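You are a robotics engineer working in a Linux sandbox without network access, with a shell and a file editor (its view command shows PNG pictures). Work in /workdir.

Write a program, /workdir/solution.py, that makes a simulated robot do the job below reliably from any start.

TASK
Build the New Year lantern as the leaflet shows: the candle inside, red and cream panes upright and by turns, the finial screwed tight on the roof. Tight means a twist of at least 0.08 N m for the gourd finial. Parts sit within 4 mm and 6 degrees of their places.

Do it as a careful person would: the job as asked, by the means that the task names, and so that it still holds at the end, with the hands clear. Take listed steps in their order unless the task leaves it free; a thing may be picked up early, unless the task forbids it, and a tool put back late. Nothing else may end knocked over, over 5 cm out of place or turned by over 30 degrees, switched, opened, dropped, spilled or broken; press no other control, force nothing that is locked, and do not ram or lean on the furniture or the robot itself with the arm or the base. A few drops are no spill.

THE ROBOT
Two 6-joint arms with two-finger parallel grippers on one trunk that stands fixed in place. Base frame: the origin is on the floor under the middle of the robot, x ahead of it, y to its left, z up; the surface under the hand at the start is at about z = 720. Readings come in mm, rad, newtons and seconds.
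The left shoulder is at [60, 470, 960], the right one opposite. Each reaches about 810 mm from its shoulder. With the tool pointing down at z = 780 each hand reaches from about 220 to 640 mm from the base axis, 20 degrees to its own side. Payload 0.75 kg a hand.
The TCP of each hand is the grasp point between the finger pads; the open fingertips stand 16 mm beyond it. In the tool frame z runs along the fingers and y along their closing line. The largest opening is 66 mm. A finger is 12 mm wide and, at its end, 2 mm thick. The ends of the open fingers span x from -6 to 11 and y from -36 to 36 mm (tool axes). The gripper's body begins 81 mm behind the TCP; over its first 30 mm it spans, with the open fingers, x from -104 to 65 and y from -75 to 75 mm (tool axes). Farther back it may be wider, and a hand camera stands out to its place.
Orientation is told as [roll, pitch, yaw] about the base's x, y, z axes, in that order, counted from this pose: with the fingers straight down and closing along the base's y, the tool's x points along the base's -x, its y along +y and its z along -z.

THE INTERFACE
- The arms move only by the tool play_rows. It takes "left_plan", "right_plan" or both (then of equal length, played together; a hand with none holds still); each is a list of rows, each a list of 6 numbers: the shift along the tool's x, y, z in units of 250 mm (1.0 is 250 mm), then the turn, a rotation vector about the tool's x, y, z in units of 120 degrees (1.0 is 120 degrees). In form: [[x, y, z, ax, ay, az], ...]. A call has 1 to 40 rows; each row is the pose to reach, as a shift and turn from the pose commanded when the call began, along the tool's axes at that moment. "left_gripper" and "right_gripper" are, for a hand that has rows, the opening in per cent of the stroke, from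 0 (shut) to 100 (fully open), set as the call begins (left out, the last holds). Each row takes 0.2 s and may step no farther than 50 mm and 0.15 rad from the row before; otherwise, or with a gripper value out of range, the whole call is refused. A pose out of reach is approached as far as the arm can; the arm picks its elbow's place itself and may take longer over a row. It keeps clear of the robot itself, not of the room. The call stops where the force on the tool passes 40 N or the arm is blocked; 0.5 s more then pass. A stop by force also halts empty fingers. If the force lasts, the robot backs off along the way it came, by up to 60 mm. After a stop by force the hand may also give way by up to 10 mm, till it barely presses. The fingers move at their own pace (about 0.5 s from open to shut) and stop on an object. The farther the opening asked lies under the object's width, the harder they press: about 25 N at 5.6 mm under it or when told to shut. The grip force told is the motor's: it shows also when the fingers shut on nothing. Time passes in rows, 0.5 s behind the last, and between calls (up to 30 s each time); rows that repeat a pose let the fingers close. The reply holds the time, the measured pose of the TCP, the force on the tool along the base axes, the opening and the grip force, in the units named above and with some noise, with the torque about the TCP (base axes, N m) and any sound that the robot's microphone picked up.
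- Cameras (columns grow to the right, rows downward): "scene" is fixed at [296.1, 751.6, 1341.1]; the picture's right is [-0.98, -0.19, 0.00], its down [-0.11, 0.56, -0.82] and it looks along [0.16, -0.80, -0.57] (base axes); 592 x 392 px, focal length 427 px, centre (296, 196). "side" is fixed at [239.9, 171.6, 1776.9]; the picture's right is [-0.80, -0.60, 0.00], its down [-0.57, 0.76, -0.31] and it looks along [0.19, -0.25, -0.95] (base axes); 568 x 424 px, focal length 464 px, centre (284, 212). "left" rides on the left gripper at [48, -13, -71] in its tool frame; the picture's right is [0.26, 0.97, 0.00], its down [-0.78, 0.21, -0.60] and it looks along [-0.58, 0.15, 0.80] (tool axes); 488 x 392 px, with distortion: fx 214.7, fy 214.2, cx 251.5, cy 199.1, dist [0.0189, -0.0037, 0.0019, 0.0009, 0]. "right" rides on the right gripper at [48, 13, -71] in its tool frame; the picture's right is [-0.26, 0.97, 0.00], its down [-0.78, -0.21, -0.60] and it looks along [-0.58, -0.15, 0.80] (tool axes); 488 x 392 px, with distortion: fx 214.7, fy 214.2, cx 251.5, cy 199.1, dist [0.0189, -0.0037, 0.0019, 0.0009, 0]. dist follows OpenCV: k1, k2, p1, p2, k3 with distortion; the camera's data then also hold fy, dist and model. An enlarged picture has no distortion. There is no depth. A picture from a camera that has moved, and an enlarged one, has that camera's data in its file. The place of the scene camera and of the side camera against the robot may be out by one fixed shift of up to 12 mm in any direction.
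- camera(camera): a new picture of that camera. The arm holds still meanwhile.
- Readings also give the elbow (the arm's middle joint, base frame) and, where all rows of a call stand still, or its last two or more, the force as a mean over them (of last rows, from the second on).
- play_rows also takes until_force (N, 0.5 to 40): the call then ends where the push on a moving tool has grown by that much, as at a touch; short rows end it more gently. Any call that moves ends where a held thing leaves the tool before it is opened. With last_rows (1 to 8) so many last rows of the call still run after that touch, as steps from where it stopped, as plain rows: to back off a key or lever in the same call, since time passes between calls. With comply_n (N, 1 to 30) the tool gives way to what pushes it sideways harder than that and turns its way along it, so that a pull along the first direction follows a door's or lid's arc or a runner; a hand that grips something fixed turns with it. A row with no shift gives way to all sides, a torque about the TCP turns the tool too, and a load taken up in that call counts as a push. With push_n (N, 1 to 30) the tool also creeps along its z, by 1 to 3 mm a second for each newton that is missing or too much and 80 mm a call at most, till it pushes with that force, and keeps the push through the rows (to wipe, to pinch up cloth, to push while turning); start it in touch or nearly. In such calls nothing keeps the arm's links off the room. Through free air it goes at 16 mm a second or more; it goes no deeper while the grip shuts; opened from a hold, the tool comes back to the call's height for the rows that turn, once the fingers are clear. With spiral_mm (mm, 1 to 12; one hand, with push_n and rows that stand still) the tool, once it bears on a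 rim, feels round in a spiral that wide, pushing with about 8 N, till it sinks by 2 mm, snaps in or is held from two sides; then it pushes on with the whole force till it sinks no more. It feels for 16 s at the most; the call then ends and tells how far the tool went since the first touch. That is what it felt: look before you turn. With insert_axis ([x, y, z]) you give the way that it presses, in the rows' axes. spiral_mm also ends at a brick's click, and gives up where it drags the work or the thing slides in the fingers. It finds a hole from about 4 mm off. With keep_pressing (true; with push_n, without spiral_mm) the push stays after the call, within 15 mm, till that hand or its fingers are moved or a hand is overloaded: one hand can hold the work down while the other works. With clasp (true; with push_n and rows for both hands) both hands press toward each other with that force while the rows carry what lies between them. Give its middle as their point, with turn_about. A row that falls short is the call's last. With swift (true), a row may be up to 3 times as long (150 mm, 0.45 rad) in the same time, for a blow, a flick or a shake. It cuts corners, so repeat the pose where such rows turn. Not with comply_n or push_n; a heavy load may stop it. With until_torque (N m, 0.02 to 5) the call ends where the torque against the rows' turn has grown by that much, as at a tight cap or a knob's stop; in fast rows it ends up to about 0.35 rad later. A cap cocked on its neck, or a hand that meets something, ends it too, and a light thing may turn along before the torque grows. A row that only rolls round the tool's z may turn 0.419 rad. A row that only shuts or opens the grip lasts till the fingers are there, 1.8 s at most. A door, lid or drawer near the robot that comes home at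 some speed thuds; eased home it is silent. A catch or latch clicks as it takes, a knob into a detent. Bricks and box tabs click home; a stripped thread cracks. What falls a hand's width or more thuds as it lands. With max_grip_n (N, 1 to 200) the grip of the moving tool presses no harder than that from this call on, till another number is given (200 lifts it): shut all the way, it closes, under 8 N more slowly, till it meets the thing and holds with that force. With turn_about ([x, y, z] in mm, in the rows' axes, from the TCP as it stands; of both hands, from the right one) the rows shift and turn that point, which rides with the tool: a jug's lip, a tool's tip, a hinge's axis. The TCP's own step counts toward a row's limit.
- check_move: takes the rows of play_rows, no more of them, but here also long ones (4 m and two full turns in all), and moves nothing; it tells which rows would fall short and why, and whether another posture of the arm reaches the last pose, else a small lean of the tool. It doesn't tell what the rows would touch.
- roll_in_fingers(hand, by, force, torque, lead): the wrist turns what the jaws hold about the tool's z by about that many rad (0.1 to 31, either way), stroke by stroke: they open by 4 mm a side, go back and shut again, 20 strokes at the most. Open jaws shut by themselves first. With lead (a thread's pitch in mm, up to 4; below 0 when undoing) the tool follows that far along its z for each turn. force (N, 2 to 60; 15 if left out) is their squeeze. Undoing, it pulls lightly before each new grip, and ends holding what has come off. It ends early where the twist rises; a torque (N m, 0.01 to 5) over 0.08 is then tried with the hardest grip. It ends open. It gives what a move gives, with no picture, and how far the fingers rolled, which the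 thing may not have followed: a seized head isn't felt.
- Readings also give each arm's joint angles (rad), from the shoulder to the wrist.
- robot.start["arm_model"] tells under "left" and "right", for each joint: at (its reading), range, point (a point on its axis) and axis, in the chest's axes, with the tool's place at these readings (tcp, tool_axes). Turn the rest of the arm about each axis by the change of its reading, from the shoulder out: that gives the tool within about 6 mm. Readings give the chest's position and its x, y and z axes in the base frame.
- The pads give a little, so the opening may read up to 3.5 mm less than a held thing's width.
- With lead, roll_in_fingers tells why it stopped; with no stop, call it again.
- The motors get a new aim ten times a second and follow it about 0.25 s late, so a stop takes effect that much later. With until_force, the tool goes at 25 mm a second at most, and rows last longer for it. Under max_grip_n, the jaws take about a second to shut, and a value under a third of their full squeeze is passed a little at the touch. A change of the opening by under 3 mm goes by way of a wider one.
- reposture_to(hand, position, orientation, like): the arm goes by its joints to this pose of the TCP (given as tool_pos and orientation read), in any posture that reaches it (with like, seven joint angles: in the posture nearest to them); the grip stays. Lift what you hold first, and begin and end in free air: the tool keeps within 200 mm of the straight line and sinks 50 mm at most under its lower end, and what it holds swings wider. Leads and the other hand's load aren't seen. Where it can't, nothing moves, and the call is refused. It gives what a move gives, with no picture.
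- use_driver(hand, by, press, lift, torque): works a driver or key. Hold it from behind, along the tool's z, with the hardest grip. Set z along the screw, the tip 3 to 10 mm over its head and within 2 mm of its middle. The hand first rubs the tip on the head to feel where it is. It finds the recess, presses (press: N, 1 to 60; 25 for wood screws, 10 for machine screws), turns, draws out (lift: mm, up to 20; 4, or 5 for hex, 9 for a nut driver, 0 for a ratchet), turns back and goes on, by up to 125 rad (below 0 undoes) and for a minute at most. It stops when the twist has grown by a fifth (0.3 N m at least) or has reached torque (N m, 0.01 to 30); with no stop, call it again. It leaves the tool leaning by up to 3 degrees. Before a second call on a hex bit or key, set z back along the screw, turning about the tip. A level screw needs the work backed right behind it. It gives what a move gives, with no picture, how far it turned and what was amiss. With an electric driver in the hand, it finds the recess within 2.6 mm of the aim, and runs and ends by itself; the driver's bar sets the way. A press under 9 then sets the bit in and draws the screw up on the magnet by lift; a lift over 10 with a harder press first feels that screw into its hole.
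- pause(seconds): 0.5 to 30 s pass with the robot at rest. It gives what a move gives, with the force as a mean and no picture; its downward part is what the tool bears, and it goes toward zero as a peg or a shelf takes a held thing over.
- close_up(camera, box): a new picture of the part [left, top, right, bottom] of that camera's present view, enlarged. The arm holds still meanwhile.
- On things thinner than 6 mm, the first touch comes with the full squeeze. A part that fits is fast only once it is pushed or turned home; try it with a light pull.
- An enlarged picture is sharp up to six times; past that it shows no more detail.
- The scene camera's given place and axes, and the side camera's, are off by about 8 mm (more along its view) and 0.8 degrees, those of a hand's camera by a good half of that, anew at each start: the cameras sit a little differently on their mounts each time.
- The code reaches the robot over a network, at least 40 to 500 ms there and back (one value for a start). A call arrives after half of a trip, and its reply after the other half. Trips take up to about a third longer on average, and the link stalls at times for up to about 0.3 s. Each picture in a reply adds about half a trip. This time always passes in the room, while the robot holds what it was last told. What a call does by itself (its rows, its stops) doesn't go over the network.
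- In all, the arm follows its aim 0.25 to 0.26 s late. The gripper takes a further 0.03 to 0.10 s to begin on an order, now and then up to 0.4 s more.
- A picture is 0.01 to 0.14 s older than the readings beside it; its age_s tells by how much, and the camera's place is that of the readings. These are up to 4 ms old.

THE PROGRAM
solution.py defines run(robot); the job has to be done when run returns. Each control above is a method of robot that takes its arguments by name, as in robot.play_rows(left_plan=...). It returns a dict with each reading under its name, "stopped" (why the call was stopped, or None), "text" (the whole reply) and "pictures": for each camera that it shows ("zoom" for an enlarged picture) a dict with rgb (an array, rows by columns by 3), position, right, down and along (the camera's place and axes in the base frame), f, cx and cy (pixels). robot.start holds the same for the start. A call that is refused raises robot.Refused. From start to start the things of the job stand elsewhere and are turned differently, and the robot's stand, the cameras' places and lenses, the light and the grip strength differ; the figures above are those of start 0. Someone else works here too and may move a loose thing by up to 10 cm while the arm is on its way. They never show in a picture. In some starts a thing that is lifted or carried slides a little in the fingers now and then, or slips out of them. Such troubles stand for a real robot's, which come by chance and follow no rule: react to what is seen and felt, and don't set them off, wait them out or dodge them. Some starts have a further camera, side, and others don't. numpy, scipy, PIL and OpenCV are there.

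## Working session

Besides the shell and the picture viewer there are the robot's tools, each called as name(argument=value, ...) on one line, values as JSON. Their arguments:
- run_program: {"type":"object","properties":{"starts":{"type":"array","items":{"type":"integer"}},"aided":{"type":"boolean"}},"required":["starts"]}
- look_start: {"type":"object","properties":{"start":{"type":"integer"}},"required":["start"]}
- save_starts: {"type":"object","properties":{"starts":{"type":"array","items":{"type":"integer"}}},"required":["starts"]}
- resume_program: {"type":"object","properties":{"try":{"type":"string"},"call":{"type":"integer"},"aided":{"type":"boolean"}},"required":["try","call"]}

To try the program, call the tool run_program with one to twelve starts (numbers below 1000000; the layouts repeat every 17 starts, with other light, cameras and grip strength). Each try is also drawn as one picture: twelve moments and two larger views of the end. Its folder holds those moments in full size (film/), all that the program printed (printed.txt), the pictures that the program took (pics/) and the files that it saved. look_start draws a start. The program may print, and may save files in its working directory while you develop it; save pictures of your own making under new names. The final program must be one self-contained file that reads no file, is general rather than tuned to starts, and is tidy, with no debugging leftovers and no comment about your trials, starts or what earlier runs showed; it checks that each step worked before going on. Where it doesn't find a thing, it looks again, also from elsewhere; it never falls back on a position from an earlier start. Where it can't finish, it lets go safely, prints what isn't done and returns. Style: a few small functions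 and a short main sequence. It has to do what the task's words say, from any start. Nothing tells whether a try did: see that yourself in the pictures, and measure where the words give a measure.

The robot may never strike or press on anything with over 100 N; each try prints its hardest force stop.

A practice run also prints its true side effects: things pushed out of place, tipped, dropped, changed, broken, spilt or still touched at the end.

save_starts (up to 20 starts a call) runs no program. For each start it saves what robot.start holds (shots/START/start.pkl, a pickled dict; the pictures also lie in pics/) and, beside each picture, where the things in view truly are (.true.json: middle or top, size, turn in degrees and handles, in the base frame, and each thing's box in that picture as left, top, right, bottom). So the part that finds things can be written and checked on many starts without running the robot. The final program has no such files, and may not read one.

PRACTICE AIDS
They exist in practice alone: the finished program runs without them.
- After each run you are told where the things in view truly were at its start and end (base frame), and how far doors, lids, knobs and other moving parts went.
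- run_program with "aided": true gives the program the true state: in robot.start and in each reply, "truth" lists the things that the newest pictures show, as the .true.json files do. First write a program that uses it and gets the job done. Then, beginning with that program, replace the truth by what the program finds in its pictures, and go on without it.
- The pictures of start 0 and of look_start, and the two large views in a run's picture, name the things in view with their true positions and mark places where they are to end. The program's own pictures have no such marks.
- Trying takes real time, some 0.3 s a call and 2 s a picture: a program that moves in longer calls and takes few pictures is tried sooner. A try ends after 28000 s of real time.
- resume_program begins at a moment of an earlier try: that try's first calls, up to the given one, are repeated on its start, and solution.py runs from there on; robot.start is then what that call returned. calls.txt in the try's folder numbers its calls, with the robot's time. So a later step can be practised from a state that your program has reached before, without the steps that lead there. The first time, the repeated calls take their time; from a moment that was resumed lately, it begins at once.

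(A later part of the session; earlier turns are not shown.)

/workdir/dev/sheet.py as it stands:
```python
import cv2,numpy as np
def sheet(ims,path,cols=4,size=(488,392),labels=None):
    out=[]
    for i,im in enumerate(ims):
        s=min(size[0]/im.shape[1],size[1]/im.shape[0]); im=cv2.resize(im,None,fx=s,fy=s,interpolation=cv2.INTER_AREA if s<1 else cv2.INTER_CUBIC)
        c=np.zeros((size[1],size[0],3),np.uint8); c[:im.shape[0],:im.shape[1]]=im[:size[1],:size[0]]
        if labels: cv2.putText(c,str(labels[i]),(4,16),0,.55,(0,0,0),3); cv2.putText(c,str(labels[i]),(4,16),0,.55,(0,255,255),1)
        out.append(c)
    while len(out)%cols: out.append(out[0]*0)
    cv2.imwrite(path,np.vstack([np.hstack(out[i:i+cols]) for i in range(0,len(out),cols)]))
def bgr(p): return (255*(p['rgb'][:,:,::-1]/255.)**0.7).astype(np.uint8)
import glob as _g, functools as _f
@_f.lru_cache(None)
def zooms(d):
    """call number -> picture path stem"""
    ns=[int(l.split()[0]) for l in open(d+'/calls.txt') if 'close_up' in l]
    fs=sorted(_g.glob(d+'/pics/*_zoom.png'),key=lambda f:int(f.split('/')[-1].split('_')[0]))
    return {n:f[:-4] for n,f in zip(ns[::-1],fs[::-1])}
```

```bash
cd /workdir; cat dev/hooks.py dev/x_main.py dev/x_res.py dev/moves.py dev/ov.py dev/build.py dev/t_plan.py
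```

```text
# ================================================================ DEV HOOKS
import pickle, time, os, sys
np.set_printoptions(precision=2, suppress=True, linewidth=200)
_LOG = open('log.txt', 'w'); _N = [0, 0]; _TRUTH = {}; _CLOCK = [0]
def _real():
    os.utime('log.txt'); return os.path.getmtime('log.txt') - _T0
_T0 = os.path.getmtime('log.txt')
def log(*a):
    print('[%d %.0f %.0f]' % (_N[0], _CLOCK[0], _real()), *a, file=_LOG, flush=True)
def six(e): return '%s %s' % (e[:3].round(1), (e[3:] / DEG).round(1))
class Spy:
    def __init__(s, r): s.r = r; s.start = r.start; s.Refused = r.Refused
    def __getattr__(s, k):
        if k in ('r',) or k.startswith('__'): raise AttributeError(k)
        f = getattr(s.r, k)
        def g(**kw):
            out = f(**kw); _N[0] += 1; _CLOCK[0] = out.get('clock', _CLOCK[0])
            if out.get('truth'): _TRUTH['last'] = out['truth']
            if out.get('stopped'): log('STOPPED', k, out['stopped'])
            if k not in ('close_up', 'camera'):
                t = out['text']
                for line in t.split('\n'):
                    if line and 'joints allow' not in line and not line.startswith(('clock', 'left_', 'right_', 'chest', 'truth')): log('   text:', line[:300])
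            return out
        return g
def bgr(v): return (255 * (np.clip(v.image[:, :, ::-1], 0, 255) / 255.) ** 0.7).astype(np.uint8)
os.makedirs('ov', exist_ok=True)
_track, _last = track, {}
def track(view, shape, T, spread, blockers):
    out = _track(view, shape, T, spread, blockers)
    _last.update(view=view, shape=shape, T=T, spread=spread, blockers=blockers, out=out)
    return out
def overlay(tag):
    v, out = _last['view'], _last['out']; im = bgr(v)
    line = Outline(v, _last['shape'], out[0], _last['blockers'])
    for q in line.uv: cv2.circle(im, (int(q[0] * 16), int(q[1] * 16)), 10, (0, 255, 0), -1, cv2.LINE_AA, 4)
    cv2.putText(im, '%d %s %.2f' % (_N[0], tag, out[1]), (4, 385), 0, .55, (0, 0, 0), 3); cv2.putText(im, '%d %s %.2f' % (_N[0], tag, out[1]), (4, 385), 0, .55, (0, 255, 255), 1)
    _N[1] += 1; cv2.imwrite('ov/%04d_%d.jpg' % (_N[0], _N[1]), im, [1, 88])
    with open('fits.pkl', 'ab') as f:
        pickle.dump(dict(n=_N[0], tag=tag, T=_last['T'], spread=_last['spread'], out=out, bl=[(getattr(b[0], 'tag', None), b[1], b[2]) for b in _last['blockers']]), f)
    return line.amount
_gs = gripper_shape
def gripper_shape(o, c=0):
    s = _gs(o, c); s.tag = ('grip', o, c); return s
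for _k in BASE, CANDLE, POST, RED, CREAM, CROWN, ROOF, FINIAL: _k.shape.tag = _k.name
RACK.tag = 'rack'
def wrapm(cls, name):
    def deco(f):
        old = getattr(cls, name)
        setattr(cls, name, lambda *a, **k: f(old, *a, **k))
    return deco
def nm(s, t): return '%s%d' % (t.kind.name, s.things.index(t))
@wrapm(Scene, 'measure')
def _(old, s, arm, view, thing, *a, **k):
    sc = old(s, arm, view, thing, *a, **k); am = overlay(arm.side[0] + ' ' + nm(s, thing))
    log('    measure', arm.side[0], nm(s, thing), 'score %.2f amount %d f %d' % (sc, am, view.f), 'moved', six(between(_last['T'], _last['out'][0])), 'sd', six(np.sqrt(np.diag(_last['spread']))))
    return sc
@wrapm(Scene, 'look_at_fingers')
def _(old, s, arm):
    ok = old(s, arm); overlay('fingers'); log('fingers', arm.side, '%.2f' % _last['out'][1], six(between(arm.mount, arm.camera.T))); return ok
@wrapm(Scene, 'confirm')
def _(old, s, arm, thing, T):
    n = _N[0]; ok = old(s, arm, thing, T)
    if _N[0] > n: overlay('confirm %s %s' % (thing.kind.name, ok)); log('  confirm', thing.kind.name, T[:3, 3], ok, '%.2f' % _last['out'][1], thing.pose[:3, 3] if ok else '')
    return ok
@wrapm(Scene, 'guesses')
def _(old, s, arm, view, kind):
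    g = old(s, arm, view, kind); log(' guesses', arm.side, kind.name, len(g), np.array([x[0] for x in g[:8]])); return g
@wrapm(Cell, 'travel')
def _(old, s, arm, B, *a, **k):
    t = time.process_time(); old(s, arm, B, *a, **k); log('  travel', arm.side[0], B[:3, 3].round(), 'err', six(between(B, arm.pose)), 'q', arm.links.read, 'cpu %.1f' % (time.process_time() - t))
def truth(*names):
    for t in _TRUTH.get('last', []):
        if not names or any(n in t['name'] for n in names): log('      TRUE', t['name'], t['centre'], 'yaw', t['yaw'], 'tilt', t['tilt'], t['foot_top_z'])
def report(s):
    for t in s.things:
        if t.found: log('   thing', nm(s, t), apply(t.pose, [0, 0, t.shape.ball[0][2]]).round(1), 'foot %.1f yaw %.1f lean %.1f' % (t.pose[2, 3], heading(t.pose[:, 0]) / DEG, lean(t.pose) / DEG))
        else: log('   MISSING', nm(s, t))
def dump(s):
    F = s.known.frames; ix = lambda f: None if f is None else F.index(f)
    st = dict(P=s.known.P, start=_START[0], n=_N[0], extra={k: v for k, v in s.__dict__.items() if isinstance(v, (int, float, str, np.ndarray))},
              frames=[dict(errors=f.errors, read=f.read) if isinstance(f, Links) else dict(T=f.T, parent=ix(f.parent)) for f in F],
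              things=[(t.found, t.rack is not None) for t in s.things],
              arms=[dict(sag=a.sag, play=a.play, command=a.command, told=a.told, width=a.width, held=ix(a.held), reply={k: v for k, v in a.reply.items() if k != 'pictures'}) for a in s.arms])
    pickle.dump(st, open('state_%d.pkl' % _N[0], 'wb')); log('STATE saved', _N[0])
_START = [None]
def restore(robot, path):
    st = pickle.load(open(path, 'rb')); robot.start = _START[0] = st['start']; s = Job(robot); F = s.known.frames; _N[0] = st['n']
    s.known.P = st['P']; s.__dict__.update(st['extra'])
    for f, d in zip(F, st['frames']):
        f.__dict__.update(d)
        if 'parent' in d: f.parent = None if d['parent'] is None else F[d['parent']]
    for t, (found, rack) in zip(s.things, st['things']): t.found, t.rack = found, t.kind.rack if rack else None
    for a, d in zip(s.arms, st['arms']):
        a.__dict__.update(d); a.held = None if d['held'] is None else F[d['held']]
    return s
def fresh(robot):
    st = dict(robot.start); st['pictures'] = {k: dict(v, rgb=v['rgb'][:8, :8]) for k, v in st['pictures'].items()}; _START[0] = st
    return Job(robot)
@wrapm(Hands, 'steer')
def _(old, s, arm, host, target, watch, *a, **k):
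    moving = arm.held or arm.hand
    def w():
        m0 = between(host.pose @ target, moving.pose); ok = watch(); log('   steer', arm.side[0], nm(s, host), ok, 'before', six(m0), 'after', six(between(host.pose @ target, moving.pose))); return ok
    r = old(s, arm, host, target, w, *a, **k); log('  steered', r); return r
@wrapm(Arm, 'grip')
def _(old, a, o, **k):
    T = a.pose; r = old(a, o, **k); log('  grip', a.side[0], o, 'width', a.width, 'force', a.reply[a.side + '_finger_force'], 'moved', six(between(T, a.pose))); return r
@wrapm(Hands, 'lift')
def _(old, s, arm, thing, G, h):
    r = old(s, arm, thing, G, h); log('  lifted', nm(s, thing), r, 'pad in thing', apply(inv(thing.T), PAD), 'lean %.1f' % (lean(thing.pose) / DEG)); return r
@wrapm(Hands, 'press')
def _(old, s, arm, host, seat, depth):
    r = old(s, arm, host, seat, depth); log('  pressed', r, six(between(host.pose @ seat, arm.held.pose)), 'force', arm.reply[arm.side + '_ft_force']); return r
@wrapm(Hands, 'plan_grasp')
def _(old, s, arm, t, *a):
    r = old(s, arm, t, *a); log('  plan', arm.side[0], nm(s, t), 'cost %.2f' % r[0], 'tilt %.0f' % (180 - lean(r[1]) / DEG), 'q', arm.joints(t.pose @ r[1])); return r
@wrapm(Job, 'fit_in')
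def _(old, s, arm, thing, host, seat, *a, **k):
    log('FIT', nm(s, thing)); r = old(s, arm, thing, host, seat, *a, **k)
    log('FITTED', nm(s, thing), 'at', apply(thing.pose, [0, 0, thing.shape.ball[0][2]]), 'in host', thing.T[:3, 3], 'off %.1f' % length((thing.T - seat)[:2, 3]), 'lean %.1f' % (lean(thing.T) / DEG))
    near(apply(thing.pose, thing.shape.ball[0])); truth('base'); dump(s); return r
def near(p):
    t = min(_TRUTH.get('last', []), key=lambda t: length(p - t['centre']), default=None)
    if t: log('      TRUE', t['name'], t['centre'], 'yaw', t['yaw'], 'tilt', t['tilt'], t['foot_top_z'])
def steps(job, names):
    import traceback
    try:
        for name in names:
            log('STEP', name); getattr(job, name)(); dump(job)
    except Exception as e:
        log('FAILED', traceback.format_exc()); print('FAILED', name, repr(e))
    report(job)
@wrapm(Arm, 'follow')
def _(old, a, path, *ar, **k):
    d = dict(side=a.side, n=_N[0], q0=a.links.read.copy(), path=np.array([a.links.reading(q) for q in path]), sag=a.sag.copy(), play=a.play.copy(), free=k.get('free', True), held=a.held and a.held.kind.name, c0=inverse(inv(a.shoulder) @ a.command))
    r = old(a, path, *ar, **k); d.update(q1=a.links.read.copy(), stopped=r)
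    with open('moves.pkl', 'ab') as f: pickle.dump(d, f)
    if len(path) < 12: log('     move', a.side[0], len(path), 'by', ((d['path'][-1] - d['q0']) * 1e3).round(), 'miss', ((d['q1'] - d['path'][-1]) * 1e3).round(1))
    return r
@wrapm(Scene, 'search')
def _(old, s, arm, kinds):
    dump(s); return old(s, arm, kinds)

def run(robot):
    steps(fresh(Spy(robot)), ['get_ready', 'draw_base_near', 'put_candle', 'put_posts', 'put_panes', 'put_crown', 'put_roof'])

def run(robot):
    job = restore(Spy(robot), '/workdir/runs/011_start0/state_341.pkl')
    job.things[7].found = False
    job.find(job.left, [POST])
    steps(job, ['put_posts', 'put_panes', 'put_crown', 'put_roof', 'fetch_finial', 'start_finial'])
exec(open('/workdir/dev/replay.py').read())
def moves(run):
    out=[]
    for d in glob.glob('/workdir/runs/'+run+'*'):
        with open(d+'/moves.pkl','rb') as f:
            while True:
                try: out.append(pickle.load(f))
                except EOFError: break
    return out
"""ov.py run from to [cols] [pattern] -> tmp/ov.png"""
import sys,glob,cv2
sys.path.insert(0,'/workdir/dev')
from sheet import *
d=glob.glob('/workdir/runs/'+sys.argv[1]+'*')[0]
ns=set()
for a in sys.argv[2].split(','):
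    a=[int(x) for x in a.split('-')]; ns|=set(range(a[0],a[-1]+1))
fs=sorted(glob.glob(d+'/ov/*.jpg'),key=lambda f:int(f.split('_')[-1][:-4]))
fs=[f for f in fs if int(f.split('/')[-1][:4]) in ns]
ims=[cv2.imread(f) for f in fs]
have={int(f.split('/')[-1][:4]) for f in fs}
for n in sorted(ns-have):
    for f in [zooms(d)[n]+'.png'] if n in zooms(d) else []: ims.append((255*(cv2.imread(f)/255.)**.7).astype(np.uint8))
cols=int(sys.argv[3]) if len(sys.argv)>3 else min(4,len(ims)); k=float(sys.argv[4]) if len(sys.argv)>4 else 1
sheet(ims,'/workdir/tmp/ov.png',cols,(int(488*k),int(392*k)))
"""build.py [extra dev files...] -> solution.py (src/*.py in order, then extras)"""
import sys,glob
parts=sorted(glob.glob('/workdir/src/*.py'))+sys.argv[1:]
open('/workdir/solution.py','w').write(''.join(open(p).read() for p in parts))
"""offline planning on all layouts with a perfect robot"""
import sys,glob,pickle,time,json
for p in sorted(glob.glob('/workdir/src/*.py')): exec(open(p).read())
np.set_printoptions(precision=2,suppress=True,linewidth=200)
V='-v' in sys.argv
def truth(n):
    out={}
    for f in glob.glob(f'/workdir/shots/{n}/pics/*.true.json'):
        for t in json.load(open(f))['things']: out[tuple(t['centre'])]=t
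    return list(out.values())
ROWS=[0]
def follow(s,path,opening=None,free=True,**k):
    bad=[q for q in path if not(0.3<q[2]<2.65 and abs(q[3])<3 and -0.1<q[4]<2.15 and abs(q[5])<2.95)]
    if bad: print('   LIMIT',s.side,len(bad),bad[len(bad)//2])
    ROWS[0]+=len(path)+5
    s.links.read=path[-1].copy()
    if opening is not None: s.width=opening
Arm.follow=follow; Arm.anchor=lambda s:None
def grip(s,o,**k): s.width=o if o else s.want
Arm.grip=grip
def look(s,arm,t,*a,**k):
    if V and arm.held is not t and not t.found: print('look at unfound')
    return True
Scene.look=look; Scene.look_at_fingers=lambda s,a:True
def search(s,arm,kinds):
    for t in s.all(*kinds): t.found=True
Scene.search=search
ot=Hands.take
def take(s,arm,t,*a,**k):
    arm.want=t.kind.width-1; return ot(s,arm,t,*a,**k)
Hands.take=take
op=Hands.plan_grasp
def pg(s,arm,t,*a):
    r=op(s,arm,t,*a)
    if V or r[0]>2.5: print('   grasp',arm.side,t.kind.name,'cost %.2f'%r[0],'tilt %.0f'%(180-lean(r[1])/DEG),'q',arm.joints(t.pose@r[1]),'gap %.0f'%s.clearance(arm,t.pose@r[1],t.kind.opening,t))
    return r
Hands.plan_grasp=pg
otr=Cell.travel
def tr(s,arm,B,*a,**k):
    t=time.time(); r=ROWS[0]; otr(s,arm,B,*a,**k)
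    if V or time.time()-t>6: print('      travel',arm.side,B[:3,3].round(),'rows',ROWS[0]-r,'q',arm.links.read,'cpu %.1f'%(time.time()-t))
Cell.travel=tr
FIN={0:(672,130),13:(675,80),5:(767,287)}
for n in [int(a) for a in sys.argv[1:] if a[0]!='-']:
    class R: start=pickle.load(open(f'/workdir/shots/{n}/start.pkl','rb'))
    J=Job(R); tt=truth(n); ROWS[0]=0; t0=time.time()
    for t in J.things:
        if t.kind is FINIAL:
            y0=np.mean([x['centre'][1] for x in truth(n) if 'post' in x['name']])-315; t.expect(pose((*FIN.get(n,(680,y0+220)),722)),1,1); continue
        m=next(x for x in tt if all(w in x['name'] for w in t.kind.name.split())); tt.remove(m)
        t.expect(pose((*m['centre'][:2],m['centre'][2]-m['size'][2]/2))@turned((m['yaw']+90*('pane' in m['name']))*DEG),1,1)
    try:
        for step in STEPS if 'STEPS' in globals() else ['get_ready','draw_base_near','put_candle','put_posts','put_panes','put_crown','put_roof','fetch_finial','start_finial']:
            if V: print(step)
            getattr(J,step)()
        print(n,'ok rows',ROWS[0],'cpu %.0f'%(time.time()-t0))
    except Trouble as e: print(n,'TROUBLE',step,e)
```

```bash
cd /workdir; ls runs/012_start0 | head -50; tail -90 runs/012_start0/log.txt | cut -c1-220; tail -5 runs/012_start0/calls.txt
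```

```text
calls.txt
film
film.png
fits.pkl
log.txt
moves.pkl
ov
pics
printed.txt
solution.py
state_342.pkl
state_362.pkl
state_394.pkl
state_419.pkl
state_449.pkl
state_477.pkl
state_502.pkl
state_540.pkl
state_559.pkl
state_563.pkl
[588 835 2157]      move r 6 by [ -3.  10.  25.   1. -33.  -5.] miss [ 1.2  0.3 -2.6  0.2  4.4  2.5]
[589 837 2168]      move r 5 by [ -1.   6.  19.  -0. -27.  -3.] miss [ 0.2 -7.8 -8.   0.7 -0.6  1.1]
[589 837 2168]   pressed False [ 3.3 -1.5  4.6] [-0.4 -0.8 -0.1] force [4.3, 8.8, 9.2]
[590 839 2178]      move r 5 by [ -0. -12. -52.  -1.  80.  -0.] miss [ 0.5  1.8  8.  -3.2 -1.5  1.5]
[591 839 2179]     measure r crown14 score 0.00 amount 0 f 322 moved [0. 0. 0.] [0. 0. 0.] sd [0.4 0.4 0.5] [0.1 0.1 0.1]
[591 839 2179]     measure r roof15 score 0.86 amount 716 f 322 moved [-0.5  0.4  0.1] [0.3 0.5 0.1] sd [3.6 1.4 2. ] [1.1 2.8 0.8]
[592 839 2181]     measure l crown14 score 0.59 amount 718 f 679 moved [-0.9  0.3  0.4] [-0. -0.  0.] sd [0.6 0.5 0.5] [0.1 0.1 0.1]
[592 839 2181]     measure l roof15 score 0.70 amount 784 f 679 moved [-0.2 -0.  -0. ] [-0.  0.  0.] sd [0.8 0.5 0.5] [0.2 0.2 0.2]
[593 841 2186]      move r 2 by [ -1.  -1.  19.   2. -37.   1.] miss [ 0.1  1.4  5.6  1.1 -9.   1.7]
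[594 841 2187]     measure r crown14 score 0.00 amount 0 f 343 moved [0. 0. 0.] [0. 0. 0.] sd [0.4 0.4 0.5] [0.1 0.1 0.1]
[594 841 2187]     measure r roof15 score 0.85 amount 717 f 343 moved [ 0.  -0.1 -0. ] [-0. -0.  0.] sd [0.2 0.2 0.3] [0.1 0.1 0.1]
[595 841 2189]     measure l crown14 score 0.58 amount 480 f 708 moved [-0.7  0.3  0.3] [-0. -0.  0.] sd [0.6 0.5 0.5] [0.1 0.1 0.1]
[595 841 2189]     measure l roof15 score 0.71 amount 790 f 708 moved [-0.3 -0.2 -0.2] [-0. -0. -0.] sd [0.7 0.4 0.4] [0.1 0.1 0.1]
[595 841 2189]    steer r crown14 True before [ 0.6  0.1 -2.2] [ 0.  -0.1 -0.1] after [-0.2  0.9 -2.3] [ 0.  -0.  -0.1]
[595 841 2189]   steered True
[596 844 2196]      move r 5 by [ -1.   9.  16.   0. -25.  -4.] miss [ 0.6 -1.7 -0.8 -1.1  5.   1.3]
[597 846 2207]      move r 5 by [ -1.   8.  17.   1. -27.  -2.] miss [ -1.6  -5.5 -11.8   1.9   4.   -1.2]
[597 846 2207]   pressed False [ 3.  -1.9  4.6] [-0.3 -0.7 -0. ] force [5.4, 10.8, 6.8]
[598 848 2216]      move r 5 by [  1. -15. -48.  -2.  76.   2.] miss [ 1.7  0.2 -1.4 -3.7  3.  -0.2]
[599 848 2217]     measure r crown14 score 0.00 amount 0 f 321 moved [0. 0. 0.] [0. 0. 0.] sd [0.4 0.4 0.5] [0.1 0.1 0.1]
[599 848 2217]     measure r roof15 score 0.85 amount 717 f 321 moved [-0.5  0.4  0.1] [0.3 0.5 0.1] sd [3.6 1.4 2. ] [1.1 2.8 0.8]
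[600 848 2219]     measure l crown14 score 0.62 amount 744 f 668 moved [-0.7  0.4  0.3] [-0. -0. -0.] sd [0.6 0.4 0.5] [0.1 0.1 0.1]
[600 848 2219]     measure l roof15 score 0.69 amount 780 f 668 moved [-0.2 -0.1 -0.1] [-0.  0. -0.] sd [0.8 0.5 0.5] [0.2 0.2 0.2]
[601 851 2225]      move r 3 by [ -2.  -0.  30.   2. -44.  -0.] miss [-0.3  1.3 -5.3  2.   1.  -1.5]
[602 851 2226]     measure r crown14 score 0.00 amount 0 f 342 moved [0. 0. 0.] [0. 0. 0.] sd [0.4 0.4 0.5] [0.1 0.1 0.1]
[602 851 2226]     measure r roof15 score 0.86 amount 717 f 342 moved [ 0. -0.  0.] [-0. -0.  0.] sd [0.2 0.2 0.3] [0.1 0.1 0.1]
[603 851 2228]     measure l crown14 score 0.55 amount 663 f 696 moved [-0.7  0.4  0.4] [-0. -0.  0.] sd [0.6 0.4 0.5] [0.1 0.1 0.1]
[603 851 2228]     measure l roof15 score 0.70 amount 788 f 696 moved [-0.3 -0.  -0.3] [ 0.  0. -0.] sd [0.7 0.4 0.4] [0.1 0.1 0.1]
[603 851 2228]    steer r crown14 True before [ 1.4 -0.4  1.1] [ 0.  -0.2  0. ] after [0.8 0.8 1.1] [ 0.1 -0.1  0. ]
[603 851 2228]   steered True
[604 854 2235]      move r 6 by [ -1.   9.  28.  -2. -36.  -1.] miss [-0.2 -1.1 -0.5 -3.2  1.6 -1. ]
[605 856 2247]      move r 5 by [  0.   8.  16.   3. -24.   1.] miss [ -0.3  -5.9 -10.5   1.1   3.    0.2]
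[605 856 2247]   pressed False [ 3.  -1.4  4.5] [-0.3 -0.7 -0. ] force [3.0, 5.0, 5.6]
[606 858 2258]      move r 5 by [  0. -15. -49.  -1.  77.   1.] miss [ 0.7  0.5  3.   1.3  0.6 -0.7]
[607 858 2259]     measure r crown14 score 0.00 amount 0 f 321 moved [0. 0. 0.] [0. 0. 0.] sd [0.4 0.4 0.5] [0.1 0.1 0.1]
[607 858 2260]     measure r roof15 score 0.85 amount 719 f 321 moved [-0.5  0.3  0.1] [0.3 0.6 0. ] sd [3.6 1.4 2. ] [1.1 2.8 0.8]
[608 858 2262]     measure l crown14 score 0.61 amount 729 f 677 moved [-1.1  0.5  0.5] [-0.1 -0.   0.1] sd [0.6 0.4 0.5] [0.1 0.1 0.1]
[608 858 2262]     measure l roof15 score 0.68 amount 781 f 677 moved [-0.2 -0.2  0.1] [-0. -0. -0.] sd [0.8 0.5 0.5] [0.2 0.2 0.2]
[609 860 2266]      move r 3 by [ -2.  -0.  25.  -2. -41.   0.] miss [-0.1  1.1 -2.3 -1.1  1.  -1.2]
[610 860 2268]     measure r crown14 score 0.00 amount 0 f 340 moved [0. 0. 0.] [0. 0. 0.] sd [0.4 0.4 0.5] [0.1 0.1 0.1]
[610 860 2268]     measure r roof15 score 0.85 amount 719 f 340 moved [ 0. -0. -0.] [-0.  0.  0.] sd [0.2 0.2 0.3] [0.1 0.1 0.1]
[611 860 2269]     measure l crown14 score 0.55 amount 627 f 702 moved [-0.6  0.3  0.3] [-0. -0.  0.] sd [0.6 0.4 0.5] [0.1 0.1 0.1]
[611 860 2269]     measure l roof15 score 0.71 amount 793 f 702 moved [-0.2 -0.2 -0.3] [ 0. -0. -0.] sd [0.7 0.4 0.4] [0.1 0.1 0.1]
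[611 860 2269]    steer r crown14 True before [ 0.2 -0.5  0.2] [-0.1  0.   0.1] after [-0.4  0.7 -0.1] [0.  0.2 0.2]
[611 860 2269]   steered True
[612 863 2278]      move r 6 by [ -1.   9.  24.   1. -36.   1.] miss [ 0.1  2.5 -4.6  0.1  4.5  1.3]
[613 865 2288]      move r 4 by [ -0.   4.  20.  -0. -27.  -2.] miss [ 0.3 -7.9 -7.5  0.9  2.5 -0. ]
[613 865 2288]   pressed False [ 2.5 -0.9  4.5] [-0.3 -0.7  0. ] force [1.8, 1.5, 2.7]
[614 867 2296]      move r 5 by [ -0. -13. -51.  -1.  77.   1.] miss [ 0.7  0.4 -2.3 -1.4  3.7 -0.8]
[615 867 2297]     measure r crown14 score 0.00 amount 0 f 319 moved [0. 0. 0.] [0. 0. 0.] sd [0.4 0.4 0.5] [0.1 0.1 0.1]
[615 867 2297]     measure r roof15 score 0.84 amount 719 f 319 moved [-0.5  0.3  0.2] [0.3 0.5 0.1] sd [3.6 1.4 2. ] [1.1 2.8 0.8]
[616 867 2299]     measure l crown14 score 0.58 amount 742 f 668 moved [-0.6 -0.   0.3] [0.  0.  0.1] sd [0.6 0.4 0.5] [0.1 0.1 0.1]
[616 867 2299]     measure l roof15 score 0.69 amount 779 f 668 moved [-0.2 -0.1  0.3] [-0.  0. -0.] sd [0.8 0.5 0.5] [0.2 0.2 0.2]
[616 867 2299] FAILED Traceback (most recent call last):
  File "solution.py", line 1389, in steps
    log('STEP', name); getattr(job, name)(); dump(job)
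                       ~~~~~~~~~~~~~~~~~~^^
  File "solution.py", line 1242, in put_roof
    self.fit_in(self.right, self.roof, self.crown, pose(5 * Z), 13, 2)
    ~~~~~~~~~~~^^^^^^^^^^^^^^^^^^^^^^^^^^^^^^^^^^^^^^^^^^^^^^^^^^^^^^^
  File "solution.py", line 1309, in <lambda>
    setattr(cls, name, lambda *a, **k: f(old, *a, **k))
                                       ~^^^^^^^^^^^^^^
  File "solution.py", line 1379, in _
    log('FIT', nm(s, thing)); r = old(s, arm, thing, host, seat, *a, **k)
                                  ~~~^^^^^^^^^^^^^^^^^^^^^^^^^^^^^^^^^^^^
  File "solution.py", line 1213, in fit_in
    self.set_in(arm, host, seat, depth, slack)
    ~~~~~~~~~~~^^^^^^^^^^^^^^^^^^^^^^^^^^^^^^^
  File "solution.py", line 1136, in set_in
    raise Trouble('the %s does not go in' % arm.held.kind.name)
<run_path>.Trouble: the roof does not go in

[616 867 2299]    thing base0 [276.6 -59.5 745.8] foot 720.0 yaw 30.5 lean 0.2
[616 867 2299]    thing candle1 [276.9 -60.  778. ] foot 741.5 yaw 30.4 lean 0.2
[616 867 2299]    thing post2 [336.9 -24.1 813.4] foot 741.4 yaw -104.6 lean 0.4
[616 867 2299]    thing post3 [216.6 -94.5 814.3] foot 742.3 yaw -134.5 lean 0.1
[616 867 2299]    thing post4 [216.  -24.7 813.7] foot 741.7 yaw -44.4 lean 0.1
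[616 867 2299]    thing post5 [ 277.3 -129.2  814.1] foot 742.1 yaw -74.5 lean 0.6
[616 867 2299]    thing post6 [337.6 -93.6 813.6] foot 741.6 yaw -104.6 lean 0.3
[616 867 2299]    thing post7 [276.5  11.3 812.9] foot 740.9 yaw -29.5 lean 0.7
[616 867 2299]    thing red pane8 [216.5 -61.4 802. ] foot 740.0 yaw 1.2 lean 1.6
[616 867 2299]    thing red pane9 [306.4  -9.  801.3] foot 739.4 yaw -120.1 lean 2.2
[616 867 2299]    thing red pane10 [ 307.5 -112.3  801.3] foot 739.3 yaw -59.6 lean 0.9
[616 867 2299]    thing cream pane11 [342.  -59.8 802.5] foot 740.7 yaw 0.5 lean 4.3
[616 867 2299]    thing cream pane12 [ 248.5 -111.9  802.6] foot 740.6 yaw 60.7 lean 1.0
[616 867 2299]    thing cream pane13 [245.   -6.2 802.1] foot 740.2 yaw -59.5 lean 1.1
[616 867 2299]    thing crown14 [278.  -59.6 876.9] foot 867.9 yaw -29.7 lean 0.2
[616 867 2299]    thing roof15 [277.1 -60.5 939.3] foot 898.8 yaw 90.5 lean 0.9
[616 867 2299]    MISSING finial16
612 863.2 s play_rows
613 865.0 s play_rows
614 867.3 s play_rows
615 867.5 s close_up
616 867.8 s close_up
```

View /workdir/start0/pics/000_scene.png

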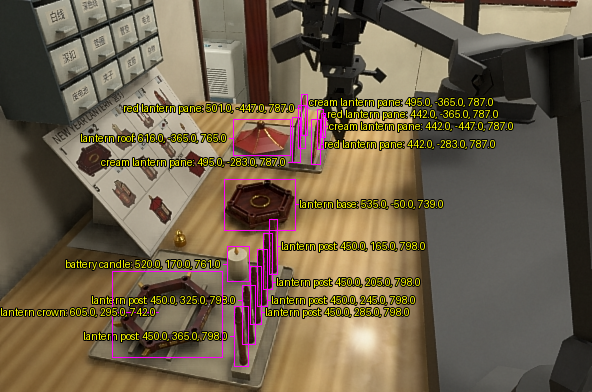

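View /workdir/runs/012_start0/film.png

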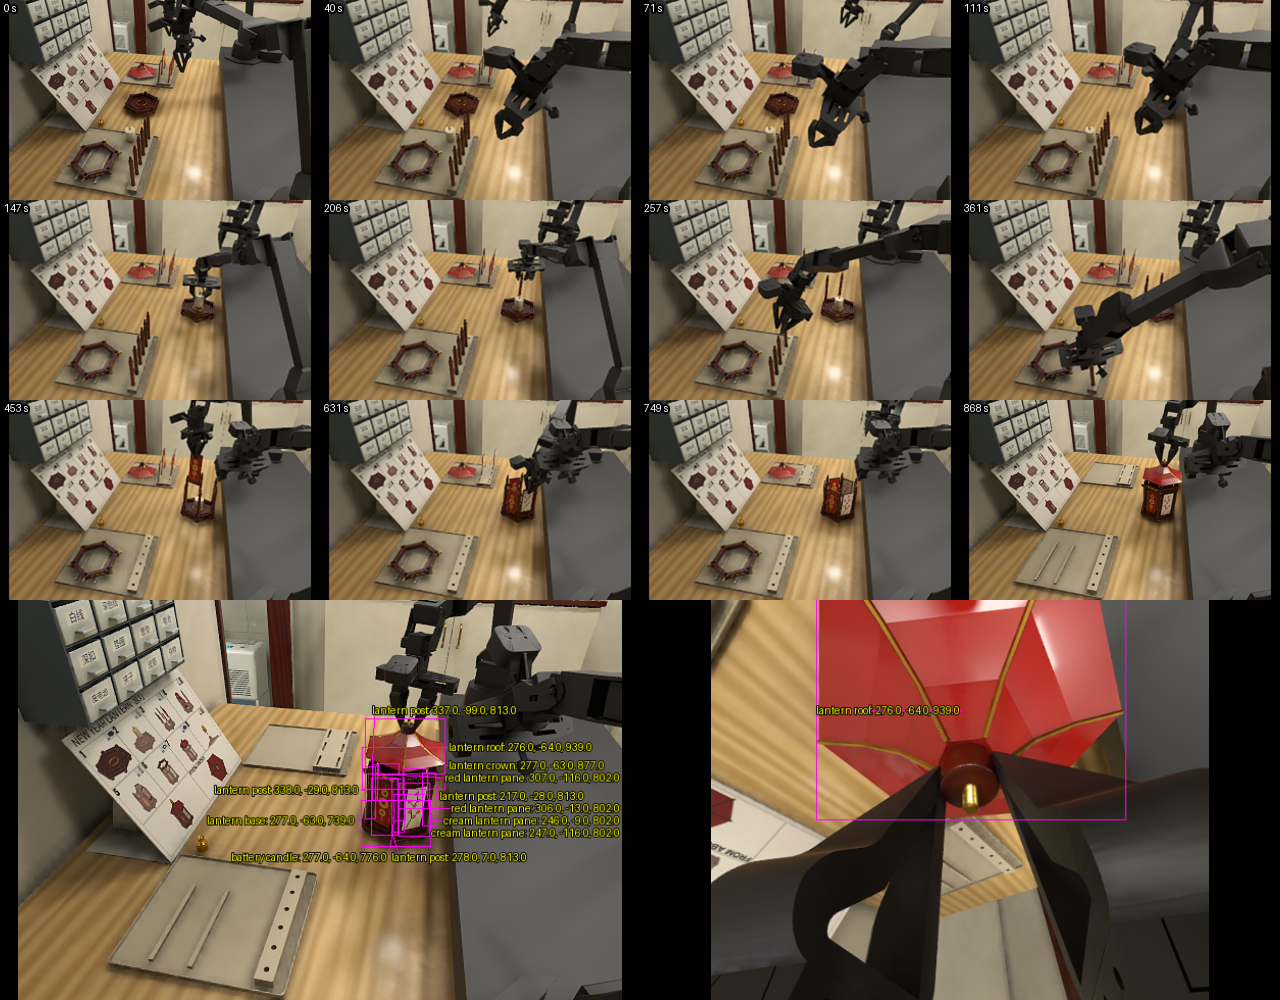

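```bash
cd /workdir; python3 dev/ov.py 012 610-611,615-616 3 1; grep -n "TRUE" runs/012_start0/log.txt | tail -8; ls runs/012_start0/pics | tail -5; grep -n "STATE" runs/012_start0/log.txt; grep -n "^559\|^560\|^558\|^563" runs/012_start0/calls.txt
```

```text
236:[477 642 1693]       TRUE cream lantern pane [246.0, -9.0, 802.0] yaw -150.0 tilt 2 [740.0, 864.0]
237:[477 642 1693]       TRUE lantern base [277.0, -63.0, 739.0] yaw -90.0 tilt 0 [720.0, 758.0]
283:[502 688 1841]       TRUE cream lantern pane [342.0, -65.0, 802.0] yaw -90.0 tilt 4 [740.0, 864.0]
284:[502 688 1841]       TRUE lantern base [277.0, -63.0, 739.0] yaw -90.0 tilt 0 [720.0, 758.0]
355:[540 742 1980]       TRUE cream lantern pane [248.0, -115.0, 802.0] yaw -30.0 tilt 1 [740.0, 864.0]
356:[540 742 1980]       TRUE lantern base [277.0, -63.0, 739.0] yaw -90.0 tilt 0 [720.0, 758.0]
393:[559 782 2036]       TRUE lantern crown [278.0, -64.0, 877.0] yaw -151.0 tilt 0 [868.0, 886.0]
394:[559 782 2036]       TRUE lantern base [277.0, -63.0, 739.0] yaw -90.0 tilt 0 [720.0, 758.0]
663_zoom.png
667_zoom.json
667_zoom.png
668_zoom.json
668_zoom.png
2:[342 396 956] STATE saved 342
40:[362 425 1035] STATE saved 362
41:[362 425 1035] STATE saved 362
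96:[394 484 1179] STATE saved 394
140:[419 531 1308] STATE saved 419
188:[449 590 1521] STATE saved 449
238:[477 642 1693] STATE saved 477
285:[502 688 1841] STATE saved 502
357:[540 742 1980] STATE saved 540
358:[540 742 1980] STATE saved 540
395:[559 782 2036] STATE saved 559
396:[559 782 2036] STATE saved 559
404:[563 802 2054] STATE saved 563
558:558 781.9 s play_rows
559:559 782.0 s close_up
560:560 788.6 s play_rows
563:563 801.6 s play_rows
```

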